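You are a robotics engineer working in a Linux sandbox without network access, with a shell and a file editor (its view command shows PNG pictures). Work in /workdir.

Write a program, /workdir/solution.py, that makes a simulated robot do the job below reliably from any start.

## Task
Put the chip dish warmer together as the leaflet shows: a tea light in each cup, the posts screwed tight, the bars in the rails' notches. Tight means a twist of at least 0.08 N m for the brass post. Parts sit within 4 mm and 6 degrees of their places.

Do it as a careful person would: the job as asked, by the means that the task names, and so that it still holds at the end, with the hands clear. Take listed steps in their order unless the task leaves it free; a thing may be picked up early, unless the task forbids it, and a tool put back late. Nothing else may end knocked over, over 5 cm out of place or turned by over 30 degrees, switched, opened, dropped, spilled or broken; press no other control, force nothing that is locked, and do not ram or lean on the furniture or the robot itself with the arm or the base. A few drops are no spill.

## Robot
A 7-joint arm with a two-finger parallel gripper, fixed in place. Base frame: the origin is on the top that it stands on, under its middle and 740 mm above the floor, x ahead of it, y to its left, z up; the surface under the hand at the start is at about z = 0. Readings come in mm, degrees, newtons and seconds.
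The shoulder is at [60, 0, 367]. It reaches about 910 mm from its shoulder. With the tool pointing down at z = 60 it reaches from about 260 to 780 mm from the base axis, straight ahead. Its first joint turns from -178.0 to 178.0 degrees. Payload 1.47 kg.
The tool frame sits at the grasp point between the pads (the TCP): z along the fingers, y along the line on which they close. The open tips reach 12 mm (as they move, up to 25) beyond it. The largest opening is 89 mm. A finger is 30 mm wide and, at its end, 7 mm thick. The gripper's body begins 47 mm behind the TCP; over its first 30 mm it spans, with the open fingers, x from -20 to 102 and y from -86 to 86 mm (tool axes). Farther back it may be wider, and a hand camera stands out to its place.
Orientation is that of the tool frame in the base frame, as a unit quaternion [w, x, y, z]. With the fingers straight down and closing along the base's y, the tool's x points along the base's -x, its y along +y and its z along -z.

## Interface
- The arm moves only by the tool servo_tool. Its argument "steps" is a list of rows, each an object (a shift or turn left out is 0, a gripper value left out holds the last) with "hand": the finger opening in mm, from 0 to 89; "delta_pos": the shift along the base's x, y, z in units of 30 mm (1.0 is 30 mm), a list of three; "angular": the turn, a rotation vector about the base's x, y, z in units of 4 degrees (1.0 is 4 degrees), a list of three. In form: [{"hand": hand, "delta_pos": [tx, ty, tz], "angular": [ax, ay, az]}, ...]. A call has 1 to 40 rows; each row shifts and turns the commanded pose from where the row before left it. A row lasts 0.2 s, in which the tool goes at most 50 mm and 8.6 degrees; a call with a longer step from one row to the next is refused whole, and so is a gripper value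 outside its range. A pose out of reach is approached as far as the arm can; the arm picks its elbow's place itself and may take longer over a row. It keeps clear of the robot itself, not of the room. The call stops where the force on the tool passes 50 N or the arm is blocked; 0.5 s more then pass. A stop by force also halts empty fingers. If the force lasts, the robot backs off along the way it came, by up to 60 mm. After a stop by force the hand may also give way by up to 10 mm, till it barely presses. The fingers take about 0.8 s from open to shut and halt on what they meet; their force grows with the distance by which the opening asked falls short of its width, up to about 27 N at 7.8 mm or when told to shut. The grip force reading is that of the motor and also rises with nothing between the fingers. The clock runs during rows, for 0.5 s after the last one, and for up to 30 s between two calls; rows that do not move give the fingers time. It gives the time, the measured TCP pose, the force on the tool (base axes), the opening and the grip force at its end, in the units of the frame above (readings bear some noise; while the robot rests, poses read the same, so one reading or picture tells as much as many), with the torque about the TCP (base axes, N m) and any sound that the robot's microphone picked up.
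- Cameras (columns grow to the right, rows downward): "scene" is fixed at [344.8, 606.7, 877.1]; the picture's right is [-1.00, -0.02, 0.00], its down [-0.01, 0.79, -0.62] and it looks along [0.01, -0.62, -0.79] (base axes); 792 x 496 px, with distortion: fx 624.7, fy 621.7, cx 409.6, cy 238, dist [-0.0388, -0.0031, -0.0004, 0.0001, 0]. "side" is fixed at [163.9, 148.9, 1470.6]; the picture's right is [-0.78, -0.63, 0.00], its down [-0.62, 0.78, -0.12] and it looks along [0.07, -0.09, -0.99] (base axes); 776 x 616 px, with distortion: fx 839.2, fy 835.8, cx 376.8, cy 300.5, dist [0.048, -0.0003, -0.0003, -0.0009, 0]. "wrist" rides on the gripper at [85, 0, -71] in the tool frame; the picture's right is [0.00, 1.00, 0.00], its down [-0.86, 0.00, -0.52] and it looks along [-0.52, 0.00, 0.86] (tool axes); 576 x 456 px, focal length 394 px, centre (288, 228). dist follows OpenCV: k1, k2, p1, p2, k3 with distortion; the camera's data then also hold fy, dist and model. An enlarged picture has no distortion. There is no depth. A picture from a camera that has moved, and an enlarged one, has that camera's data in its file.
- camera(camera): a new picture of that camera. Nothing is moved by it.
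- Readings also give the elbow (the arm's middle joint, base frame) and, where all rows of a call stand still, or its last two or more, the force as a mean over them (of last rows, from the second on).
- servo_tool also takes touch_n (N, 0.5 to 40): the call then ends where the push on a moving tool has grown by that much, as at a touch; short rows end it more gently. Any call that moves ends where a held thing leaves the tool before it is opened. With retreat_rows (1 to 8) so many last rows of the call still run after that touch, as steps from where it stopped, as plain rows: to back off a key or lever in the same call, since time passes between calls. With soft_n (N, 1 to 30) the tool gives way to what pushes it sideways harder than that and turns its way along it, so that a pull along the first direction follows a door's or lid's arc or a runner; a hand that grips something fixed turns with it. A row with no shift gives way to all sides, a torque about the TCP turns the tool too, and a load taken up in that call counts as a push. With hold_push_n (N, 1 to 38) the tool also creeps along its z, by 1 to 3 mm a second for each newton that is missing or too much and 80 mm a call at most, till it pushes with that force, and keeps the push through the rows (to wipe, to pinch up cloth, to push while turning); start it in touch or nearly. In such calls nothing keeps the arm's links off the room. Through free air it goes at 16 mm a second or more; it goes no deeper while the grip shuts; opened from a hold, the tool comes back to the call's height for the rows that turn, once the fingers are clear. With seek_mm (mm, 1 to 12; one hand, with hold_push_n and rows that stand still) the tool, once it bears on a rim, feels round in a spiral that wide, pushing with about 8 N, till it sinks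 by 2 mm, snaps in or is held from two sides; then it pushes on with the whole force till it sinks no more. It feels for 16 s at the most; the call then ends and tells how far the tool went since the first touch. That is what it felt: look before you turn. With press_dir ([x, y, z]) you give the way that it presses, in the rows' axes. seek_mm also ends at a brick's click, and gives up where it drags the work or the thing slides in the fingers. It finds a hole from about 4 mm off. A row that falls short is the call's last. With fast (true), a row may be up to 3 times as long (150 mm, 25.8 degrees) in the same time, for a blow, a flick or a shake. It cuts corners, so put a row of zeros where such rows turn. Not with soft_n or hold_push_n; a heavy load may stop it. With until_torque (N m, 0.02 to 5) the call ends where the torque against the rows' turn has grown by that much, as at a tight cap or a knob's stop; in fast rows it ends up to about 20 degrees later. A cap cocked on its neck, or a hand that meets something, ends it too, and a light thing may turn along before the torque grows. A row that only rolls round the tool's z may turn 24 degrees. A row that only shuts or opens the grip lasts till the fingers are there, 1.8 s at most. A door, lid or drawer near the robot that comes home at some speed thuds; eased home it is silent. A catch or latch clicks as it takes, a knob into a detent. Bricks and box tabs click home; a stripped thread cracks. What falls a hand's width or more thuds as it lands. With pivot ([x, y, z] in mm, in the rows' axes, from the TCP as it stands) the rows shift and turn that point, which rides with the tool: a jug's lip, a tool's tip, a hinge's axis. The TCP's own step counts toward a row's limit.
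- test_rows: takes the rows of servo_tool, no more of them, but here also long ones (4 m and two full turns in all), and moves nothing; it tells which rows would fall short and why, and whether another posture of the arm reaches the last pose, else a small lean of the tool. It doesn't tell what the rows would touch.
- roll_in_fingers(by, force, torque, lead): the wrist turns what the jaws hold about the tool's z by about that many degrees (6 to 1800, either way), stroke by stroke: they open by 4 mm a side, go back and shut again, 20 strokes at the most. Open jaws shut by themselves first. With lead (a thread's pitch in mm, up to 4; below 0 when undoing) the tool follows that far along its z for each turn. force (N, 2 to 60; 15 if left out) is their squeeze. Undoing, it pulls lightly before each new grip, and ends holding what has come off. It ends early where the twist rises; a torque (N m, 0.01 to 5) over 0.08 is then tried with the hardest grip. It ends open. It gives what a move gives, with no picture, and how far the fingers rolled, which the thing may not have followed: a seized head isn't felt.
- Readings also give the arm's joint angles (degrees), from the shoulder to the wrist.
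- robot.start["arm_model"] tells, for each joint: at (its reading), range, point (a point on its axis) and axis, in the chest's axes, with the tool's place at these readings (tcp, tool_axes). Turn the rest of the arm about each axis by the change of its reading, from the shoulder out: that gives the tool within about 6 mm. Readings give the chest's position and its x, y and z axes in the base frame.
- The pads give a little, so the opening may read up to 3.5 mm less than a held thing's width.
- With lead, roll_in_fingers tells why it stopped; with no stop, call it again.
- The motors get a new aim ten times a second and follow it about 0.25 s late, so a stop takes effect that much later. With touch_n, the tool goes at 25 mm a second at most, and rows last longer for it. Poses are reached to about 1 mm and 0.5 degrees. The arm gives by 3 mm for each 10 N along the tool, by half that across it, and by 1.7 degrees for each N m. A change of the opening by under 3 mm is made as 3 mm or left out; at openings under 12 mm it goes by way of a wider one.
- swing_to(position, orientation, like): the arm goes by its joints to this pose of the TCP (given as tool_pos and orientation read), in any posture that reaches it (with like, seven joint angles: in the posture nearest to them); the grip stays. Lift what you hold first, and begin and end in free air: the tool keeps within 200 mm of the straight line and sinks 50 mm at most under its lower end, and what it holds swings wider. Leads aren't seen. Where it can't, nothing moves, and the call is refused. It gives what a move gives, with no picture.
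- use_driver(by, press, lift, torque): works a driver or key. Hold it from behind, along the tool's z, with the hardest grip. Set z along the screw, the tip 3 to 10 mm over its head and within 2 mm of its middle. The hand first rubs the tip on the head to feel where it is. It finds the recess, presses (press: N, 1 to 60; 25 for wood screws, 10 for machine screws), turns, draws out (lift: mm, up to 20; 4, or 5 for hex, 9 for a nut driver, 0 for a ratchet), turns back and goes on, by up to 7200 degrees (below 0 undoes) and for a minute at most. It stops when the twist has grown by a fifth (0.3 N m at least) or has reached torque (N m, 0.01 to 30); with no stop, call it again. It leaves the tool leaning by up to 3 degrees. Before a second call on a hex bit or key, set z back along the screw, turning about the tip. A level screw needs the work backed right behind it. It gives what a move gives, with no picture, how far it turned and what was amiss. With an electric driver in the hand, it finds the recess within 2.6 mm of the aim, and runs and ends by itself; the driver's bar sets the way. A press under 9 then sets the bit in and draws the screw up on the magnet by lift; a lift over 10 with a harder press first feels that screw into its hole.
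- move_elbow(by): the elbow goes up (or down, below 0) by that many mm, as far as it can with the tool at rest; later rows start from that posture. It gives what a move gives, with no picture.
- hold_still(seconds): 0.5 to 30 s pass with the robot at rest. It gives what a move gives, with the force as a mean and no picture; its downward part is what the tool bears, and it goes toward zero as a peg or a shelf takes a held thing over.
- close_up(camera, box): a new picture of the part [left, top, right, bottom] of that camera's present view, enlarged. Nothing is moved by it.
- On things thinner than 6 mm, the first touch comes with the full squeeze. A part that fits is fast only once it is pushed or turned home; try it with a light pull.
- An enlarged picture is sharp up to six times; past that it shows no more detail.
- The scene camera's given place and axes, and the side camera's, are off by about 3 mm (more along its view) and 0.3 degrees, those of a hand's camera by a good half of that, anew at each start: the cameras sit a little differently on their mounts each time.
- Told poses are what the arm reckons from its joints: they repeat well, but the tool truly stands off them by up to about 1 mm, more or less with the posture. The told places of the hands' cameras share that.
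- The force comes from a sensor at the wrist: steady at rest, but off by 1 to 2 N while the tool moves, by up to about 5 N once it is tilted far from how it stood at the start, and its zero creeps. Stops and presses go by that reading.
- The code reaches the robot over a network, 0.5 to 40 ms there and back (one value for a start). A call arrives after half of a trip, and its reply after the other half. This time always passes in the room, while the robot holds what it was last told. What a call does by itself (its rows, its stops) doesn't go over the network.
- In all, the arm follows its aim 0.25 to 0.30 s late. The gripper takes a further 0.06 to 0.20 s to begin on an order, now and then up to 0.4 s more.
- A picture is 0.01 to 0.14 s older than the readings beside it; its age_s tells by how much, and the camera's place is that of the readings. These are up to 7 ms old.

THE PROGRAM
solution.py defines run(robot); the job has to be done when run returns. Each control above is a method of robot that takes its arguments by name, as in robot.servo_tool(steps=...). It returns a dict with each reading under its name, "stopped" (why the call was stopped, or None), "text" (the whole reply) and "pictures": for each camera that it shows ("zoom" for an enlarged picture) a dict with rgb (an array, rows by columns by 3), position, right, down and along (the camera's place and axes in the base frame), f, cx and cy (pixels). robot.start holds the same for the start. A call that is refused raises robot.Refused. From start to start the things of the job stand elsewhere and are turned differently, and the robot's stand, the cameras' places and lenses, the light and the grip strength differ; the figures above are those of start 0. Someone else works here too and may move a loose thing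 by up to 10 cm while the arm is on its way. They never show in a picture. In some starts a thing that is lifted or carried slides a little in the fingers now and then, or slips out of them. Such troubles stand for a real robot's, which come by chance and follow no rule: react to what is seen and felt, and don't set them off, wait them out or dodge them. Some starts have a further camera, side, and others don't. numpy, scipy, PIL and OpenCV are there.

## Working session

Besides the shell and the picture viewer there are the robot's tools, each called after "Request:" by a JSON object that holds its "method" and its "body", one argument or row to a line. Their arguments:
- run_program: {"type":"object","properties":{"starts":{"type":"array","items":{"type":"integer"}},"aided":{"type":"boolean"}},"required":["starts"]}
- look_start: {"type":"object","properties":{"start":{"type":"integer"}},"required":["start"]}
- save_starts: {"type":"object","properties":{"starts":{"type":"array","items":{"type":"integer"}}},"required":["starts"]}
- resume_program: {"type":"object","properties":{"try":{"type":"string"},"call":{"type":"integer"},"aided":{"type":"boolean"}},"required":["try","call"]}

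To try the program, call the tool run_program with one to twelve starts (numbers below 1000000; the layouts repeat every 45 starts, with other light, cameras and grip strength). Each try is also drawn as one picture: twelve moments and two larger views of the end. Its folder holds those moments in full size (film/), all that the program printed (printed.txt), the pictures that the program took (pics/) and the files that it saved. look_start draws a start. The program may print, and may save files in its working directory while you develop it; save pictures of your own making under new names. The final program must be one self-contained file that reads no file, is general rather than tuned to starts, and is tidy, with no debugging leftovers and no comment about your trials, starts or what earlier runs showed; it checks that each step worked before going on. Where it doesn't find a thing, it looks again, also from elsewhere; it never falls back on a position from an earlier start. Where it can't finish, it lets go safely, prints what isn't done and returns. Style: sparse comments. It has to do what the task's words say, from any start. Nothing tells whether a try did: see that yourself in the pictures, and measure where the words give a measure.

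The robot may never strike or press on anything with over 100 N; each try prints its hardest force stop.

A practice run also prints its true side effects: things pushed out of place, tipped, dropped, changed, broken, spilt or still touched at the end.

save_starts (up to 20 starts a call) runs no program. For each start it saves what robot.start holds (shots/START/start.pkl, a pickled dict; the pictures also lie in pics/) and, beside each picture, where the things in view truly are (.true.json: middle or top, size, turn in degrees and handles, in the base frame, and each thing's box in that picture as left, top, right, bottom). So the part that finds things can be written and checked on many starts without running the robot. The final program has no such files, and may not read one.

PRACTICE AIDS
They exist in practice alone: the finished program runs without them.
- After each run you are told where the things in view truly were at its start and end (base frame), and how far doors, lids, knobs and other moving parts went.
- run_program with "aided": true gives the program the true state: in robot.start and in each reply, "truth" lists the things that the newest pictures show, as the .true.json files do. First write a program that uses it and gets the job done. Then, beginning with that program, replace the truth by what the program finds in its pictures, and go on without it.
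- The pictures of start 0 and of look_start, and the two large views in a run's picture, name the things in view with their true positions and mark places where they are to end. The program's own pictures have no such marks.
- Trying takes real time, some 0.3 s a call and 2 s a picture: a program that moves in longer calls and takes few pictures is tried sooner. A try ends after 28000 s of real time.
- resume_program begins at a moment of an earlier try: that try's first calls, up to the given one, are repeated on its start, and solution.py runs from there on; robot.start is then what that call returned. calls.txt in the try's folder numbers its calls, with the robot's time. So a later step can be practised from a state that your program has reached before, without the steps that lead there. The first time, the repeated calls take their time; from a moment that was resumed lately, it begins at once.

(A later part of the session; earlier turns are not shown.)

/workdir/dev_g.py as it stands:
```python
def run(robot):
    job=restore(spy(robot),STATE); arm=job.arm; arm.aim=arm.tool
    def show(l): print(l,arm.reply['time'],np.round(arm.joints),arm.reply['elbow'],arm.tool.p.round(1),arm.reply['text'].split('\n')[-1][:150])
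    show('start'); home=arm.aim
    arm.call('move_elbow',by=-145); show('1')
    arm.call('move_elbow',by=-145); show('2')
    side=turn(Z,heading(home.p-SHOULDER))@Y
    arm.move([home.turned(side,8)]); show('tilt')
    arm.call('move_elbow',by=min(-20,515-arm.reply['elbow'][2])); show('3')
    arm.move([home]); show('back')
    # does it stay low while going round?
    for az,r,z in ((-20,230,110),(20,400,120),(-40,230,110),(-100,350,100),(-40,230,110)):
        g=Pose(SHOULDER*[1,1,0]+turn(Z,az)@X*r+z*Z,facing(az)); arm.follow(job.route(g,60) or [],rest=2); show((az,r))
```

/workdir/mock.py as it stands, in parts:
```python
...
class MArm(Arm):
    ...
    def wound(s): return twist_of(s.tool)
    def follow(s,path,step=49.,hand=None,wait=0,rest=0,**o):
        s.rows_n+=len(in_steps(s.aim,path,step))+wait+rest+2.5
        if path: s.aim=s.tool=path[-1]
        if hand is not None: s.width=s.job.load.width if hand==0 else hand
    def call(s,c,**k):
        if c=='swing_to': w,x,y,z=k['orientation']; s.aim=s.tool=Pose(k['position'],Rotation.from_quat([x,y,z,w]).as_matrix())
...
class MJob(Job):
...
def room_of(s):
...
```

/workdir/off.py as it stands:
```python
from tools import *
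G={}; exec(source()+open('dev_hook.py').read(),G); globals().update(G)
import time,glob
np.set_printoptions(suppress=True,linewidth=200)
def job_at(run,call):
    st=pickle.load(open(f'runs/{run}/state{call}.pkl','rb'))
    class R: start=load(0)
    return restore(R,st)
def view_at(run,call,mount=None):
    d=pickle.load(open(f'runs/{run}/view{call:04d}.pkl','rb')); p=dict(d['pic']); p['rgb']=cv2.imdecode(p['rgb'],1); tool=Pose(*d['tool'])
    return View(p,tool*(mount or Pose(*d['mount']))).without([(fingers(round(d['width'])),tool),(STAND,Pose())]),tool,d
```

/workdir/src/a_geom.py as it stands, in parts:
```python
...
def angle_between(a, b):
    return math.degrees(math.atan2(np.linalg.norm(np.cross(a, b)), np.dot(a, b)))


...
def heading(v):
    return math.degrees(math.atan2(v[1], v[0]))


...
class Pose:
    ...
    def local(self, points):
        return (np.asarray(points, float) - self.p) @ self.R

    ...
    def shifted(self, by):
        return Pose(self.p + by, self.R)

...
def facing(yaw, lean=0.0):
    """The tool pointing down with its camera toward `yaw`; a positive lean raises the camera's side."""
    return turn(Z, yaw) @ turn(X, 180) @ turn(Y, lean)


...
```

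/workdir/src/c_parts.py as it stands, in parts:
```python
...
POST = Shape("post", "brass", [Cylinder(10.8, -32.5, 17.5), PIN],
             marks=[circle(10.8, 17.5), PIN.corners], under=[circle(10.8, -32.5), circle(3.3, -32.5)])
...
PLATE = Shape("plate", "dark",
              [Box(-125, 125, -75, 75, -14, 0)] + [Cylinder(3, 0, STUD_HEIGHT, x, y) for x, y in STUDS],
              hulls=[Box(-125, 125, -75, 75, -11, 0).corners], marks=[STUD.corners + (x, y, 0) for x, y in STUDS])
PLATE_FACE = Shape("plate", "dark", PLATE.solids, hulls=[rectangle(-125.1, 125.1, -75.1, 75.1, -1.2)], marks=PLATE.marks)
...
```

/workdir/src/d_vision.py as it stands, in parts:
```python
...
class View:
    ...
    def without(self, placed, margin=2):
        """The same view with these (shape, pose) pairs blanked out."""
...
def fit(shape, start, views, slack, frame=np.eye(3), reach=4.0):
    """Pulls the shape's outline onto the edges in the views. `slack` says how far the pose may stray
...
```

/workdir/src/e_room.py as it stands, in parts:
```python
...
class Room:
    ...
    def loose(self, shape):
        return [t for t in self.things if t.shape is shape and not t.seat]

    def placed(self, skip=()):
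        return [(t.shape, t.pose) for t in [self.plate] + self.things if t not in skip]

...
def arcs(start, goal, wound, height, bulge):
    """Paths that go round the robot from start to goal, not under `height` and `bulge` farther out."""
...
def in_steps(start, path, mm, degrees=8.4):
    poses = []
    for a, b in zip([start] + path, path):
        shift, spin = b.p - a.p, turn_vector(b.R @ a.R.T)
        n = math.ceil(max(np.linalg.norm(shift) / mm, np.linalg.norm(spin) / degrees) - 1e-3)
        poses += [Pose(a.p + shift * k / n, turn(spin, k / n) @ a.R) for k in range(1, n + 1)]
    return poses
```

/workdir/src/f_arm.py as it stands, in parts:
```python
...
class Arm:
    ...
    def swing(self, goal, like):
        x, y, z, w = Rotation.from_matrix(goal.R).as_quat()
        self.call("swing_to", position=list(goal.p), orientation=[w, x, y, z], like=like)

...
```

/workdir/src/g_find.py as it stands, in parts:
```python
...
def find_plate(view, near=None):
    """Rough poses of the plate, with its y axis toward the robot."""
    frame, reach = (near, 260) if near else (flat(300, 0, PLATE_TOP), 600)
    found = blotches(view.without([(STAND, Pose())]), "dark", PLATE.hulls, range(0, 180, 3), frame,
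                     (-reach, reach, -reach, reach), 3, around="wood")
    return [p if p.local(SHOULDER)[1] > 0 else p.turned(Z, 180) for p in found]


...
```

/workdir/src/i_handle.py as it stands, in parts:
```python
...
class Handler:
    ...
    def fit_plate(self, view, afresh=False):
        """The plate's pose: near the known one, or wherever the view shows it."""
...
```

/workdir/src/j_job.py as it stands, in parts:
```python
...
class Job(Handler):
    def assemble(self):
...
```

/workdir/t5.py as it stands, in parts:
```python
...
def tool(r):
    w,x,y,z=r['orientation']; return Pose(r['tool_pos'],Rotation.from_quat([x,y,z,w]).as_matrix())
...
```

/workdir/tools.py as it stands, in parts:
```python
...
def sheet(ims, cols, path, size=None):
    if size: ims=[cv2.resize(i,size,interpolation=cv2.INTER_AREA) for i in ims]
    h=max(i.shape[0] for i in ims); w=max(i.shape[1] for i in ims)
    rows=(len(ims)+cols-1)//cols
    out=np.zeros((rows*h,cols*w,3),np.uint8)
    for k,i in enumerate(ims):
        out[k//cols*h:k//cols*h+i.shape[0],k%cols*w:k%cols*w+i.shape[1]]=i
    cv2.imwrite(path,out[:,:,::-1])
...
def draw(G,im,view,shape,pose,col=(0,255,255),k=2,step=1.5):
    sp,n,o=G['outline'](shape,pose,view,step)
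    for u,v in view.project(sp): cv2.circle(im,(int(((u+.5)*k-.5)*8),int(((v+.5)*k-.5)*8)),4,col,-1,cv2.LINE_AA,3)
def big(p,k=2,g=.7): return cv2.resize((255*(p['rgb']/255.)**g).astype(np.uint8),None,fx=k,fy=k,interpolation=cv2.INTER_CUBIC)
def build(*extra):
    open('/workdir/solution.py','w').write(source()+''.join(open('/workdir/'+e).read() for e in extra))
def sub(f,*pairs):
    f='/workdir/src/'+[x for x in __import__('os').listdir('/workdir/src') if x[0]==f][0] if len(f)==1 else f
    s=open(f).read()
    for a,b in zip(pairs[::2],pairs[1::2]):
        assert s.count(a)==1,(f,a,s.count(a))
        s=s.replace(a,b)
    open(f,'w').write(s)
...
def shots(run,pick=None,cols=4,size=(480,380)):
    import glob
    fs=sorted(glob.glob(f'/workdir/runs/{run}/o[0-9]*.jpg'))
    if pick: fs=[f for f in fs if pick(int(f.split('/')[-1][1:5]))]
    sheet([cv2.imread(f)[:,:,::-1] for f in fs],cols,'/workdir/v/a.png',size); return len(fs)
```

```bash
cd /workdir && python3 - <<'E'
from off import *
ims=[]
for run,sc,vc in (('040_start65',None,408),('040_start115',None,361)):
    fs=sorted(int(f.split('state')[1][:-4]) for f in glob.glob(f'runs/{run}/state*.pkl')); sc=max(f for f in fs if f<vc)
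    job=job_at(run,sc); v,tool,d=view_at(run,vc)
    room=job.room
    print('before',room.plate.pose.p, 'mount',job.arm.mount.p, 'tool',tool.p)
    T=[t for t in d['truth'] if t['name']=='brass post']; c=np.mean([t['centre'] for t in T],0); print('truth centre',c,len(T))
    im=big({'rgb':v.rgb},2)
    draw(G,im,v.without(room.placed([room.plate])),PLATE_FACE,room.plate.pose,(255,0,0))
    p=G['Handler'].fit_plate.__wrapped__ if 0 else None
    vv=v.without(room.placed([room.plate]))
    starts=[room.plate.pose]+find_plate(v,room.plate.pose)
    starts=[fit(PLATE,s,[v],(8,8,.3,.05,.05,3))[1] for s in starts]
    for s in [room.plate.pose]+starts:
        a=fit(PLATE_FACE,s,[vv],(2,2,.2,.03,.03,.7),reach=1.6); print(room.plate.pose.local(s.p).round(1),round(a[0],2),room.plate.pose.local(a[1].p).round(1))
    draw(G,im,vv,PLATE_FACE,fit(PLATE_FACE,starts[0],[vv],(2,2,.2,.03,.03,.7),reach=1.6)[1],(0,255,255))
    ims.append(im[150:800,150:1050])
sheet(ims,2,'v/a.png')
E
```

```text
before [260.80842951 244.08430554  23.60128469] mount [ 84.51134772   1.01429128 -70.14332701] tool [268.7 255.2 202.8]
truth centre [261.5 245.5  57. ] 4Traceback (most recent call last):
  File "<stdin>", line 10, in <module>
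  File "/workdir/tools.py", line 55, in draw
    sp,n,o=G['outline'](shape,pose,view,step)
           ~~~~~~~~~~~~^^^^^^^^^^^^^^^^^^^^^^
TypeError: outline() takes 3 positional arguments but 4 were given
```

View /workdir/v/a.png

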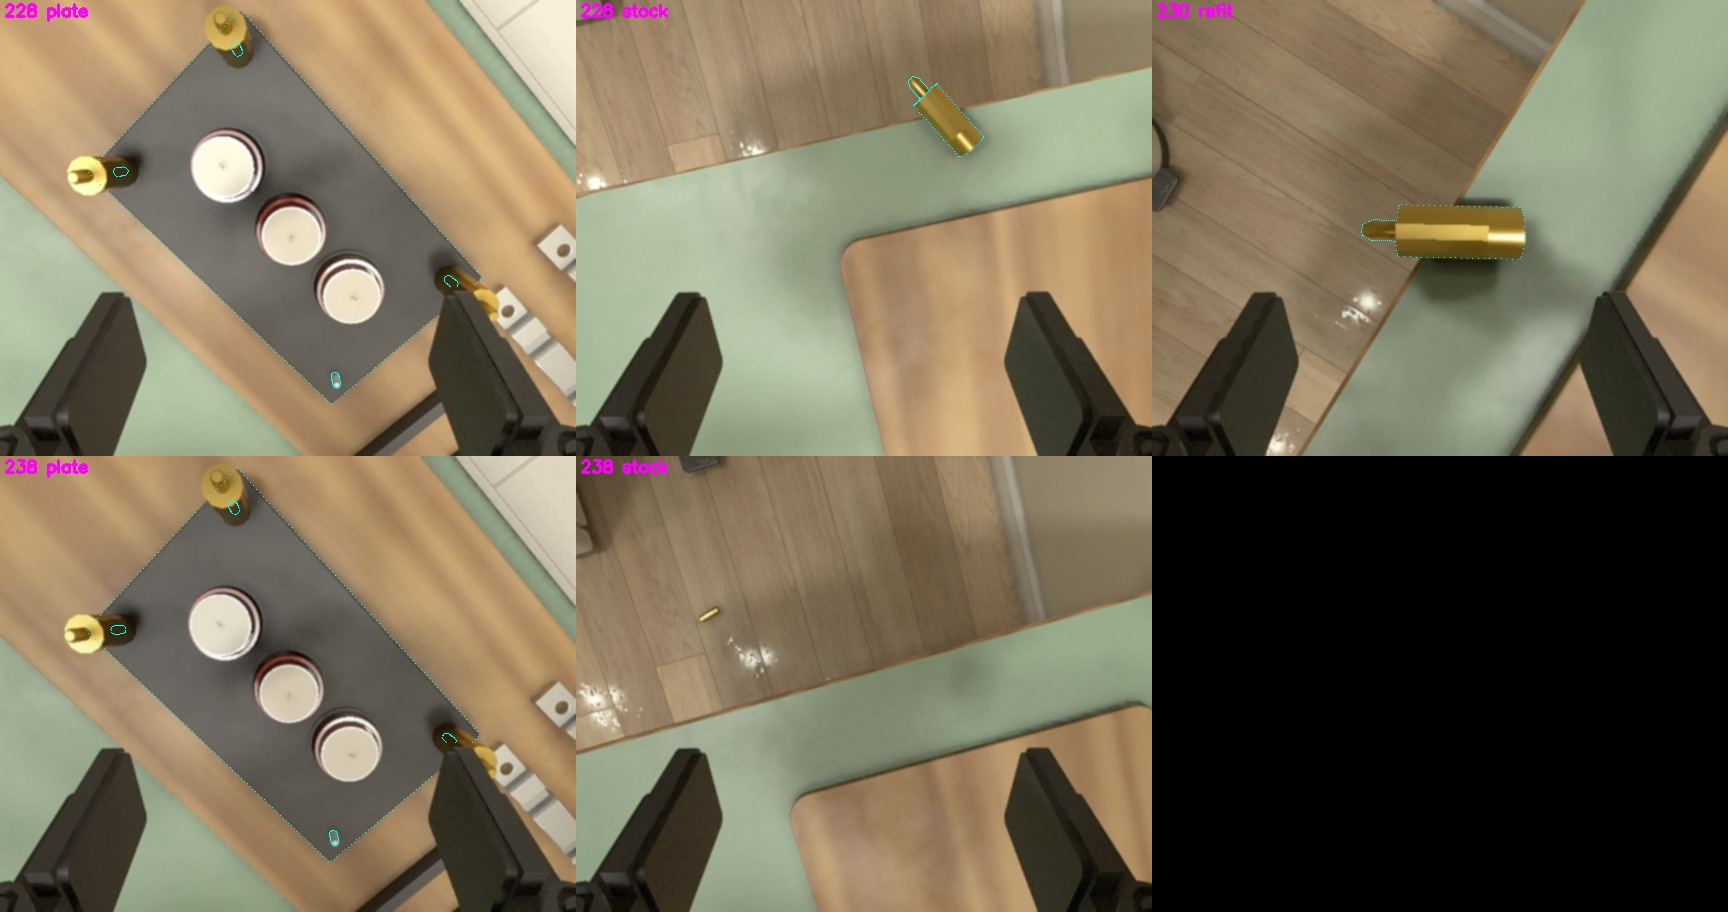

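```bash
cd /workdir && python3 - <<'E'
from tools import *
sub('/workdir/tools.py',"G['outline'](shape,pose,view,step)","G['outline'](shape,pose,view)")
E
cat > t23.py <<'E'
from off import *
ims=[]
for run,sc,vc in (('040_start65',None,408),('040_start115',None,361)):
    fs=sorted(int(f.split('/state')[1][:-4]) for f in glob.glob(f'runs/{run}/state*.pkl')); sc=max(f for f in fs if f<vc)
    job=job_at(run,sc); v,tool,d=view_at(run,vc)
    room=job.room
    print('before',room.plate.pose.p, 'mount',job.arm.mount.p, 'tool',tool.p)
    T=[t for t in d['truth'] if t['name']=='brass post']; c=np.mean([t['centre'] for t in T],0); print('truth centre',c,len(T))
    im=big({'rgb':v.rgb},2)
    vv=v.without(room.placed([room.plate]))
    draw(G,im,vv,PLATE_FACE,room.plate.pose,(255,0,0))
    starts=[room.plate.pose]+find_plate(v,room.plate.pose)
    starts=[fit(PLATE,s,[v],(8,8,.3,.05,.05,3))[1] for s in starts]
    for s in [room.plate.pose]+starts:
        a=fit(PLATE_FACE,s,[vv],(2,2,.2,.03,.03,.7),reach=1.6); print(room.plate.pose.local(s.p).round(1),round(a[0],2),room.plate.pose.local(a[1].p).round(1))
    draw(G,im,vv,PLATE_FACE,fit(PLATE_FACE,starts[0],[vv],(2,2,.2,.03,.03,.7),reach=1.6)[1],(0,255,255))
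    ims.append(im[150:800,150:1050])
sheet(ims,2,'v/a.png')
E
python3 t23.py
```

```text
before [260.80842951 244.08430554  23.60128469] mount [ 84.51134772   1.01429128 -70.14332701] tool [268.7 255.2 202.8]
truth centre [261.5 245.5  57. ] 4
[0. 0. 0.] 0.43 [0.2 0.5 0. ]
[ 0.4 -2.7 -0.1] 0.44 [ 0.3 -3.2 -0.1]
[ 0.  -5.9 -0. ] 0.28 [ 0.2 -6.4 -0. ]
[-133.9   53.6   -0. ] 0.09 [-133.8   53.6   -0. ]
[-4.4 76.   0. ] 0.08 [-4.6 75.9  0. ]
before [ 319.70823842 -248.26548913   23.40558557] mount [ 85.74954545  -2.29820608 -68.10945139] tool [ 315.3 -247.5  204.6]
truth centre [ 319.5 -249.5   57. ] 4
[0. 0. 0.] 0.71 [-0.4 -0.  -0. ]
[-0.2 -2.9 -0.1] 0.66 [-0.4 -2.8 -0.1]
[ -1.6 -18.7   0. ] 0.13 [ -1.3 -19.    0. ]
[-135.   -23.2    0. ] 0.05 [-135.1  -22.9    0. ]
[ 193.  -119.2   -0. ] 0.02 [ 193.  -119.2   -0. ]
```

View /workdir/v/a.png

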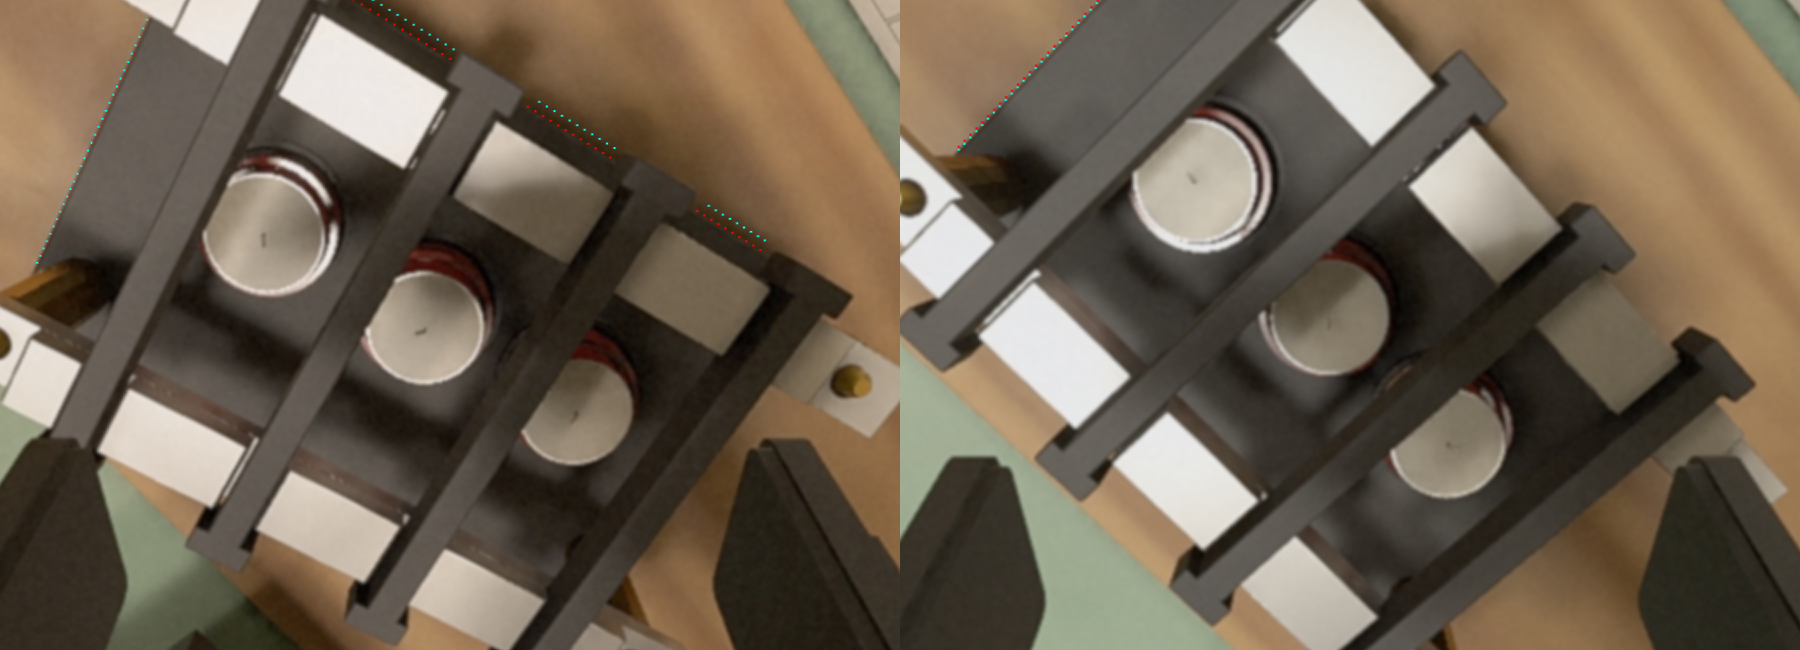

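```bash
cd /workdir && python3 - <<'E'
from off import *
for c in (11,34,):
    j=job_at('040_start72',c)
    print(c,[(t.pose.p.round().tolist(),round(angle_between(t.pose.R[:,2],Z)),round(heading(t.pose.R[:,2]))) for t in j.room.loose(POST)])
fs=sorted(int(f.split('/state')[1][:-4]) for f in glob.glob(f'runs/040_start72/state*.pkl')); print(fs)
for c in fs:
  if 34<c<200:
    j=job_at('040_start72',c)
    print(c,[(t.pose.p.round().tolist(),round(angle_between(t.pose.R[:,2],Z)),round(heading(t.pose.R[:,2]))) for t in j.room.loose(POST)])
print(shots('040_start72',lambda n: 199<n<236 ,4,(432,342)))
E
sed -n '/#198 /,/#236 /p' runs/040_start72/printed.txt | cut -c1-150 | grep -v stock
```

```text
11 [([324.0, 266.0, 11.0], 90, -170), ([355.0, 99.0, 21.0], 90, 97), ([485.0, 236.0, 21.0], 90, -133), ([317.0, 156.0, 18.0], 75, -44)]
34 [([324.0, 266.0, 11.0], 90, -170), ([355.0, 99.0, 21.0], 90, 97), ([485.0, 236.0, 21.0], 90, -133), ([317.0, 156.0, 18.0], 75, -44)]
[11, 23, 34, 46, 59, 66, 79, 92, 105, 116, 125, 155, 164, 198, 216, 235, 244, 253, 285, 290, 294, 298, 302, 306, 310, 314]
46 [([324.0, 266.0, 11.0], 90, -170), ([355.0, 99.0, 21.0], 90, 97), ([485.0, 236.0, 21.0], 90, -133), ([317.0, 156.0, 18.0], 75, -44)]
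59 [([324.0, 266.0, 11.0], 90, -170), ([355.0, 99.0, 21.0], 90, 97), ([485.0, 236.0, 21.0], 90, -133), ([317.0, 156.0, 18.0], 75, -44)]
66 [([324.0, 266.0, 11.0], 90, -170), ([355.0, 99.0, 21.0], 90, 97), ([485.0, 236.0, 21.0], 90, -133), ([317.0, 156.0, 18.0], 75, -44)]
79 [([324.0, 266.0, 11.0], 90, -170), ([355.0, 99.0, 21.0], 90, 97), ([485.0, 236.0, 21.0], 90, -133), ([317.0, 156.0, 18.0], 75, -44)]
92 [([324.0, 266.0, 11.0], 90, -170), ([355.0, 99.0, 21.0], 90, 97), ([485.0, 236.0, 21.0], 90, -133), ([317.0, 156.0, 18.0], 75, -44)]
105 [([324.0, 266.0, 11.0], 90, -170), ([355.0, 99.0, 21.0], 90, 97), ([485.0, 236.0, 21.0], 90, -133), ([317.0, 156.0, 18.0], 75, -44)]
116 [([324.0, 266.0, 11.0], 90, -170), ([355.0, 99.0, 21.0], 90, 97), ([485.0, 236.0, 21.0], 90, -133), ([317.0, 156.0, 18.0], 75, -44)]
125 [([324.0, 266.0, 11.0], 90, -170), ([355.0, 99.0, 21.0], 90, 97), ([408.0, 186.0, 43.0], 0, 88), ([317.0, 156.0, 18.0], 75, -44)]
155 [([324.0, 266.0, 11.0], 90, -170), ([355.0, 99.0, 21.0], 90, 97), ([317.0, 156.0, 18.0], 75, -44)]
164 [([408.0, 187.0, 43.0], 0, -15), ([355.0, 99.0, 21.0], 90, 97), ([317.0, 156.0, 18.0], 75, -44)]
198 [([355.0, 99.0, 21.0], 90, 97), ([317.0, 156.0, 18.0], 75, -44)]
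10
  #198 seated post True 0.47 [-1.8  2.   0.7] [-0.3  0.2 -0.3] e[ 2.4  0.7 -0.6] tilt 0/0
-- #198 t=407 insert
  #200 refit post e[ 9.4 -9.6  2.1] tilt 76/105 s0.41 f0.86
  #202 picked post at [315. 157.  17.] lean -21 twist -77 w 21.5 Fz -2.0
  #204 load post shift [-0.3 -0.1 -0.1] [-0. -0. -0.] e[ 1.6 -0.3 12.4] tilt 0/179 w 21.5 s0.30 f0.95
Trying again: stopped in row 4: the force on the tool changed by as much as was asked; the commanded pose now lies on the row's line, as far along as 
  #208 load post shift [ 1.2  0.  -1.8] [-0.4 -0.4 -0.6] e[ 0.2  0.4 14.5] tilt 1/179 w 21.5 s0.34 f0.94
  #216 plate [-1.3  1.2 -0.1] 0.42 s0.45 f0.98
-- #216 t=432 recover
  #218 refit post e[-8.5 -6.3 -0.5] tilt 0/180 s0.26 f0.95
  #220 refit post e[-7.2 -5.1 -0.2] tilt 4/180 s0.31 f0.94
  #222 picked post at [399. 182.  43.] lean 4 twist 2 w 21.8 Fz -2.0
  #224 load post shift [0.1 0.1 0.4] [-0.7 -3.6 -0. ] e[-6.6  5.3  0.9] tilt 4/176 w 21.8 s0.33 f0.95
  #224 plate [ 0.3 -0.1 -0. ] -0.25 s0.32 f0.99
  #226 above -2.3 F [ 0.4 -0.1 -1.4] J [  46.  -61. -105.  151.  -90.   55.   52.]
  #229 screwed False -172:-0.01 240:0.01 -68:-0.01 [  45.  -61. -104.  151.  -90.   56.   52.]
Trying again: the post won't tighten.
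  #235 plate [-0.3  0.1 -0. ] 0.18 s0.45 f0.99
-- #235 t=468 recover
  #237 refit post e[ 0.5 -0.5 -0.2] tilt 90/90 s0.51 f0.98
  #239 picked post at [355.  98.  21.] lean -0 twist 80 w 21.5 Fz -1.6
  #241 load post shift [-0.2  0.1 -0.2] [-0.  -0.1  0. ] e[-0.6  0.3 -0.1] tilt 90/90 w 21.5 s0.47 f0.90
  #243 above 0.0 F [ 0.5  0.5 -1.6] J [ 114.  -64. -113.  138.  -88.   56.   51.]
-- #244 t=488 set down
  #246 refit post e[-0.2  0.1 -0.1] tilt 90/90 s0.48 f0.93
  #248 picked post at [435.  74.  21.] lean -35 twist 5 w 21.1 Fz -1.6
  #250 load post shift [-0.   0.   0.1] [0. 0. 0.] e[-0.1  0.6  0.7] tilt 0/0 w 21.1 s0.39 f0.98
  #252 above 0.6 F [0.  0.  0.6] J [ 145.  -58. -125.  148. -123.   96.  161.]
-- #253 t=506 set down
  #255 refit post e[ 0.2 -0.2 -0.5] tilt 0/0 s0.51 f0.93
  #260 picked post at [448.  17.  42.] lean 0 twist -2 w 21.8 Fz -1.3
  #262 load post shift [ 0.5 -0.2  0.1] [-0.1  0.1  0. ] e[-0.4  0.3 -0.5] tilt 0/1 w 21.8 s0.50 f0.90
  #262 plate [ 0.1 -0.1 -0. ] -0.09 s0.32 f0.99
  #267 above 8.0 F [ 0.5  0.  -1.8] J [  49.  -54. -104.  149.  -80.   53.   50.]
  #268 servo_tool stopped: stopped in row 3: it sank and bears again, or is held from two sides; the commanded pose is now the measured o [0.2, 1.1, -
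  #283 screwed True -169:0.00 240:0.01 -239:0.00 240:0.00 -240:-0.01 240:0.01 -240:0.01 240:0.03 -240:0.00 240:-0.06!J0 6:0.09 6:0.14 6:0.12 6:0.30 25
  #285 seated post True 0.48 [-1.   1.5  0.9] [-0.2  0.3 -0.1] e[ 2.  -0.1 -0.7] tilt 0/0
-- #285 t=592 insert
  #285 NO WAY post at [ 380. -229.   11.] lean -0 twist 5 w 36.6 Fz 0.1
  #285 NO WAY post at [ 380. -229.   11.] lean -0 twist 5 w 36.6 Fz 0.1
  #285 NO WAY post at [ 380. -229.   11.] lean -0 twist 5 w 36.6 Fz 0.1
  #285 NO WAY post at [ 380. -229.   11.] lean -0 twist 5 w 36.6 Fz 0.1
  #285 NO WAY post at [ 380. -229.   11.] lean -0 twist 5 w 36.6 Fz 0.1
  #285 NO WAY post at [ 380. -229.   11.] lean -0 twist 5 w 36.6 Fz 0.1
  #285 NO WAY post at [ 380. -229.   11.] lean -0 twist 5 w 36.6 Fz 0.1
Trying again: the post can't be brought to its place.
  #290 plate [-1.  1. -0.] -0.5 s0.44 f0.99
-- #290 t=604 recover
  #290 NO WAY post at [ 380. -229.   11.] lean 10 twist 0 w 88.8 Fz -0.4
  #290 NO WAY post at [ 380. -229.   11.] lean 10 twist 0 w 88.8 Fz -0.4
  #290 NO WAY post at [ 380. -229.   11.] lean 10 twist 0 w 88.8 Fz -0.4
  #290 NO WAY post at [ 380. -229.   11.] lean 10 twist 0 w 88.8 Fz -0.4
  #290 NO WAY post at [ 380. -229.   11.] lean 10 twist 0 w 88.8 Fz -0.4
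  #290 NO WAY post at [ 380. -229.   11.] lean 10 twist 0 w 88.8 Fz -0.4
  #290 NO WAY post at [ 380. -229.   11.] lean 10 twist 0 w 88.8 Fz -0.4
Trying again: the post can't be brought to its place.
  #294 plate [0.4 0.  0. ] 0.17 s0.46 f0.99
-- #294 t=614 recover
  #294 NO WAY post at [ 379. -229.   11.] lean 10 twist 1 w 88.8 Fz -0.1
  #294 NO WAY post at [ 379. -229.   11.] lean 10 twist 1 w 88.8 Fz -0.1
  #294 NO WAY post at [ 379. -229.   11.] lean 10 twist 1 w 88.8 Fz -0.1
  #294 NO WAY post at [ 379. -229.   11.] lean 10 twist 1 w 88.8 Fz -0.1
  #294 NO WAY post at [ 379. -229.   11.] lean 10 twist 1 w 88.8 Fz -0.1
  #294 NO WAY post at [ 379. -229.   11.] lean 10 twist 1 w 88.8 Fz -0.1
  #294 NO WAY post at [ 379. -229.   11.] lean 10 twist 1 w 88.8 Fz -0.1
Trying again: the post can't be brought to its place.
  #298 plate [-0.5  0.   0. ] -0.11 s0.45 f0.99
-- #298 t=623 recover
  #298 NO WAY post at [ 380. -230.   11.] lean 10 twist 1 w 88.8 Fz 0.2
  #298 NO WAY post at [ 380. -230.   11.] lean 10 twist 1 w 88.8 Fz 0.2
  #298 NO WAY post at [ 380. -230.   11.] lean 10 twist 1 w 88.8 Fz 0.2
  #298 NO WAY post at [ 380. -230.   11.] lean 10 twist 1 w 88.8 Fz 0.2
  #298 NO WAY post at [ 380. -230.   11.] lean 10 twist 1 w 88.8 Fz 0.2
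  #298 NO WAY post at [ 380. -230.   11.] lean 10 twist 1 w 88.8 Fz 0.2
  #298 NO WAY post at [ 380. -230.   11.] lean 10 twist 1 w 88.8 Fz 0.2
Trying again: the post can't be brought to its place.
  #302 plate [ 0.1 -0.5 -0. ] -0.0 s0.46 f0.99
-- #302 t=633 recover
  #302 NO WAY post at [ 380. -230.   11.] lean 10 twist 1 w 88.8 Fz -0.3
  #302 NO WAY post at [ 380. -230.   11.] lean 10 twist 1 w 88.8 Fz -0.3
  #302 NO WAY post at [ 380. -230.   11.] lean 10 twist 1 w 88.8 Fz -0.3
  #302 NO WAY post at [ 380. -230.   11.] lean 10 twist 1 w 88.8 Fz -0.3
  #302 NO WAY post at [ 380. -230.   11.] lean 10 twist 1 w 88.8 Fz -0.3
  #302 NO WAY post at [ 380. -230.   11.] lean 10 twist 1 w 88.8 Fz -0.3
  #302 NO WAY post at [ 380. -230.   11.] lean 10 twist 1 w 88.8 Fz -0.3
Trying again: the post can't be brought to its place.
  #306 plate [ 0.   0.1 -0.1] 0.09 s0.46 f0.99
-- #306 t=644 recover
  #306 NO WAY post at [ 380. -230.   11.] lean 10 twist 1 w 88.8 Fz 0.0
  #306 NO WAY post at [ 380. -230.   11.] lean 10 twist 1 w 88.8 Fz 0.0
  #306 NO WAY post at [ 380. -230.   11.] lean 10 twist 1 w 88.8 Fz 0.0
  #306 NO WAY post at [ 380. -230.   11.] lean 10 twist 1 w 88.8 Fz 0.0
  #306 NO WAY post at [ 380. -230.   11.] lean 10 twist 1 w 88.8 Fz 0.0
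  #306 NO WAY post at [ 380. -230.   11.] lean 10 twist 1 w 88.8 Fz 0.0
  #306 NO WAY post at [ 380. -230.   11.] lean 10 twist 1 w 88.8 Fz 0.0
Trying again: the post can't be brought to its place.
  #310 plate [0.2 0.8 0. ] -0.07 s0.44 f0.99
-- #310 t=655 recover
  #310 NO WAY post at [ 380. -229.   11.] lean 10 twist 0 w 88.8 Fz -0.1
  #310 NO WAY post at [ 380. -229.   11.] lean 10 twist 0 w 88.8 Fz -0.1
  #310 NO WAY post at [ 380. -229.   11.] lean 10 twist 0 w 88.8 Fz -0.1
  #310 NO WAY post at [ 380. -229.   11.] lean 10 twist 0 w 88.8 Fz -0.1
  #310 NO WAY post at [ 380. -229.   11.] lean 10 twist 0 w 88.8 Fz -0.1
  #310 NO WAY post at [ 380. -229.   11.] lean 10 twist 0 w 88.8 Fz -0.1
  #310 NO WAY post at [ 380. -229.   11.] lean 10 twist 0 w 88.8 Fz -0.1
Trying again: the post can't be brought to its place.
  #314 plate [-0.2 -0.2 -0. ] 0.02 s0.45 f0.99
-- #314 t=665 recover
Stopping: too many setbacks.
Not installed: 1 x post, 2 x rail, 4 x bar
{'camera': [72.0, 0.0, 81.0], 'servo_tool': [239.0, 660.0, 966.0], 'move_elbow': [4.0, 7.0, 11.0]} cpu 101
```

View /workdir/v/a.png

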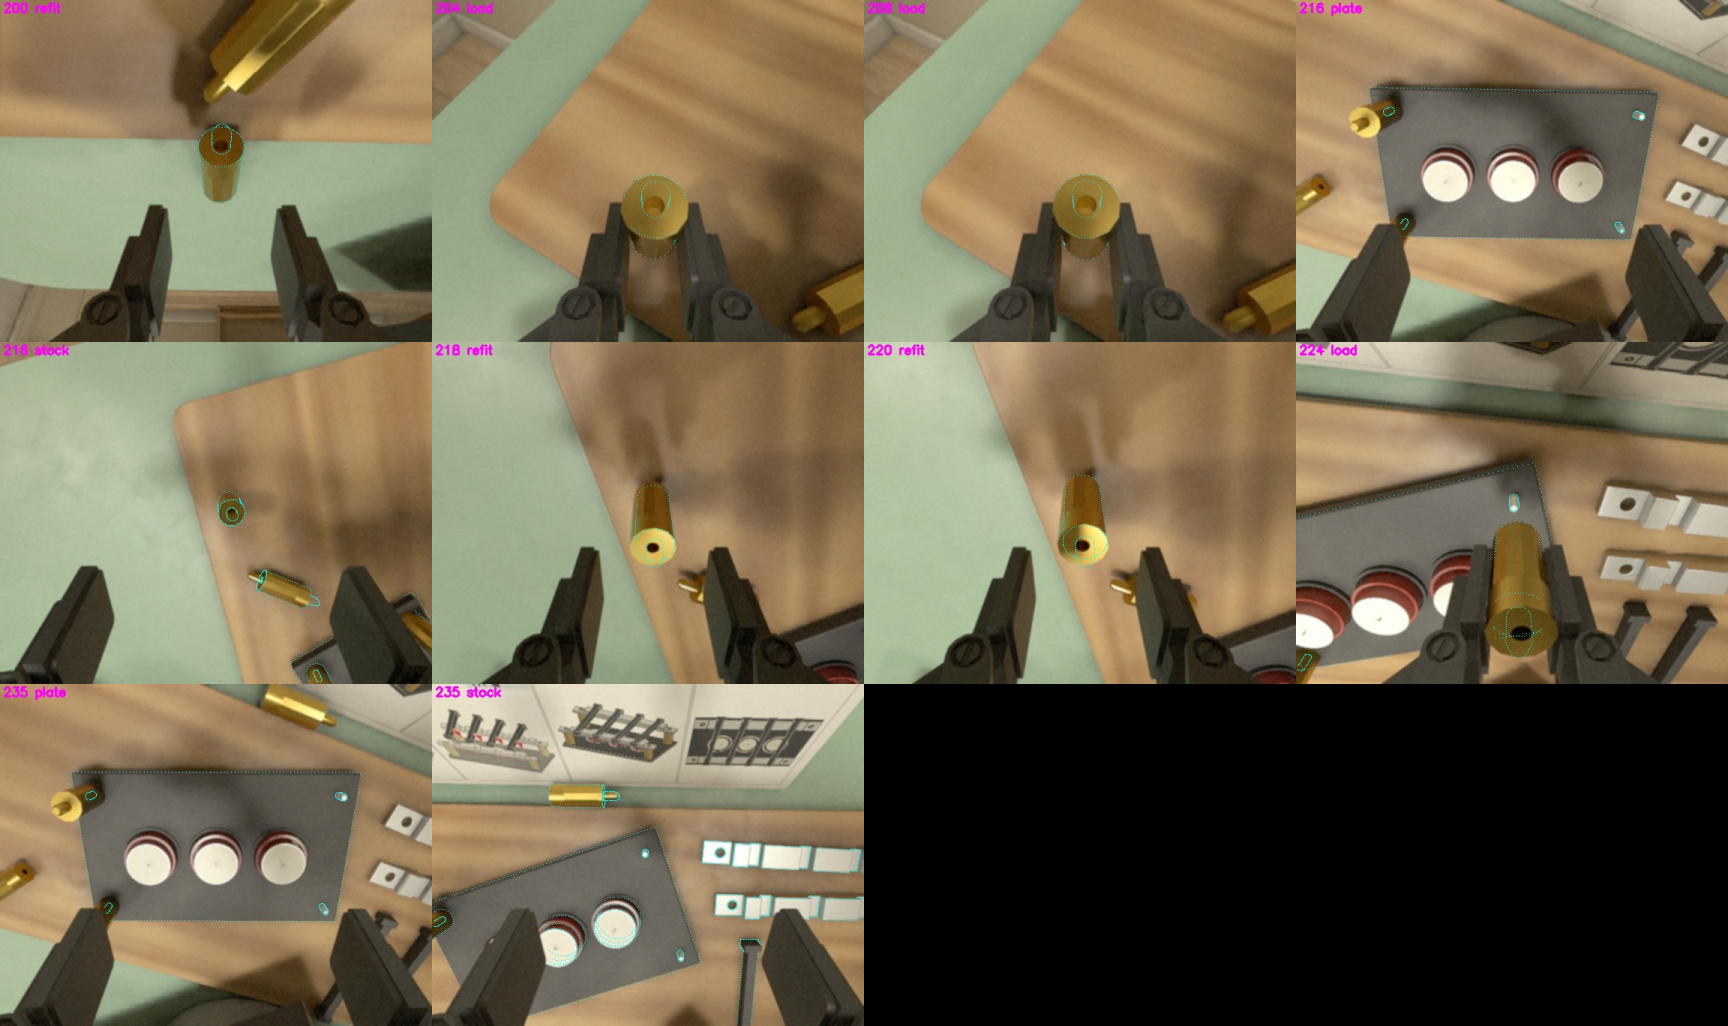

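```bash
cd /workdir
python3 - <<'E'
import pickle
from mock import *
import mock
REC=[]
f0=MArm.follow
def f(s,path,step=49.,hand=None,wait=0,rest=0,**o):
    if path: REC.append([(p.p.tolist(),p.R.tolist()) for p in in_steps(s.aim,path,49)])
    return f0(s,path,step,hand,wait,rest,**o)
MArm.follow=f
job=MJob(room_of(28)); job.search=lambda *a: None; job.assemble()
REC=[r for r in REC if len(r)>=3]
print(len(REC),[len(r) for r in REC])
goals=[r[-1] for r in REC]
open('dev_g.py','w').write('''
GOALS=%r
def run(robot):
    import pickle
    job=Job(robot); arm=job.arm; log=[]
    for k,(p,R) in enumerate(GOALS):
        goal=Pose(p,R).shifted(60*Z)
        if k%%5==3:
            q=arm.joints; arm.call("move_elbow",by=[-120,200][k//5%%2]); log.append(dict(kind='elbow',q0=q,q1=arm.joints,elbow=arm.reply['elbow'],text=arm.reply['text']))
        path=in_steps(arm.aim,arcs(arm.aim,goal,arm.wound(),190,30)[0],49)
        q=arm.joints; a=arm.aim
        st=arm.follow(path,rest=2)
        log.append(dict(kind='move',q0=q,q1=arm.joints,path=[(p.p,p.R) for p in [a]+path],st=st,tool=(arm.tool.p,arm.tool.R),elbow=arm.reply['elbow'],text=arm.reply['text']))
        if st: job.arm.swing(Pose((400,0,330),facing(0)),[0,-30,0,150,0,60,0]); log.append(dict(kind='swing',q1=arm.joints))
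    pickle.dump(log,open('log.pkl','wb'))
''' % (goals[10:58],))
from tools import build; build('dev_g.py')
E
```

```text
48 [36, 10, 9, 7, 14, 15, 11, 13, 11, 3, 9, 8, 9, 9, 8, 7, 14, 12, 7, 16, 14, 12, 7, 9, 12, 8, 14, 5, 13, 23, 9, 13, 14, 12, 17, 12, 14, 8, 11, 12, 10, 9, 14, 9, 9, 7, 13, 4]
```

Request:
{"method": "run_program", "body": {
  "starts": [73]
}}

```text
start 73: the program ran to its end; ended at 158 s after 46 calls; force stops 0; side effects: none; picture: runs/041_start73/film.png
truly, at the start (base frame, mm): candle cup middle [606.0, 118.0, 17.0], turned -160.0 degrees; tea light middle [589.0, 29.0, 20.0], turned -121.0 degrees; candle cup middle [650.0, 59.0, 17.0], turned -49.0 degrees; tea light middle [436.0, 90.0, 20.0], turned 112.0 degrees; candle cup middle [598.0, -70.0, 7.0], turned -51.0 degrees; tea light middle [356.0, 57.0, 20.0], turned 54.0 degrees; notched rail middle [82.0, -453.0, 18.0], turned 50.0 degrees; notched rail middle [122.0, -334.0, 18.0], turned -135.0 degrees; grid bar middle [99.0, -191.0, 18.0], turned -135.0 degrees; grid bar middle [59.0, -231.0, 18.0], turned -135.0 degrees; grid bar middle [20.0, -270.0, 18.0], turned -135.0 degrees; grid bar middle [-20.0, -310.0, 18.0], turned -135.0 degrees; brass post middle [427.0, 275.0, 18.0], turned 179.0 degrees; brass post middle [402.0, 187.0, 21.0], turned -98.0 degrees; brass post middle [347.0, 226.0, 11.0], turned 147.0 degrees; brass post middle [328.0, 182.0, 11.0], turned 124.0 degrees
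truly, at the end (base frame, mm): candle cup middle [606.0, 118.0, 17.0], turned -160.0 degrees; tea light middle [589.0, 29.0, 20.0], turned -121.0 degrees; candle cup middle [650.0, 59.0, 17.0], turned -49.0 degrees; tea light middle [436.0, 90.0, 20.0], turned 112.0 degrees; candle cup middle [598.0, -70.0, 7.0], turned -51.0 degrees; tea light middle [356.0, 57.0, 20.0], turned 54.0 degrees; notched rail middle [82.0, -453.0, 18.0], turned 50.0 degrees; notched rail middle [122.0, -334.0, 18.0], turned -135.0 degrees; grid bar middle [99.0, -191.0, 18.0], turned -135.0 degrees; grid bar middle [59.0, -231.0, 18.0], turned -135.0 degrees; grid bar middle [20.0, -270.0, 18.0], turned -135.0 degrees; grid bar middle [-20.0, -310.0, 18.0], turned -135.0 degrees; brass post middle [427.0, 275.0, 18.0], turned 179.0 degrees; brass post middle [402.0, 187.0, 21.0], turned -98.0 degrees; brass post middle [347.0, 226.0, 11.0], turned 147.0 degrees; brass post middle [328.0, 182.0, 11.0], turned 124.0 degrees
```

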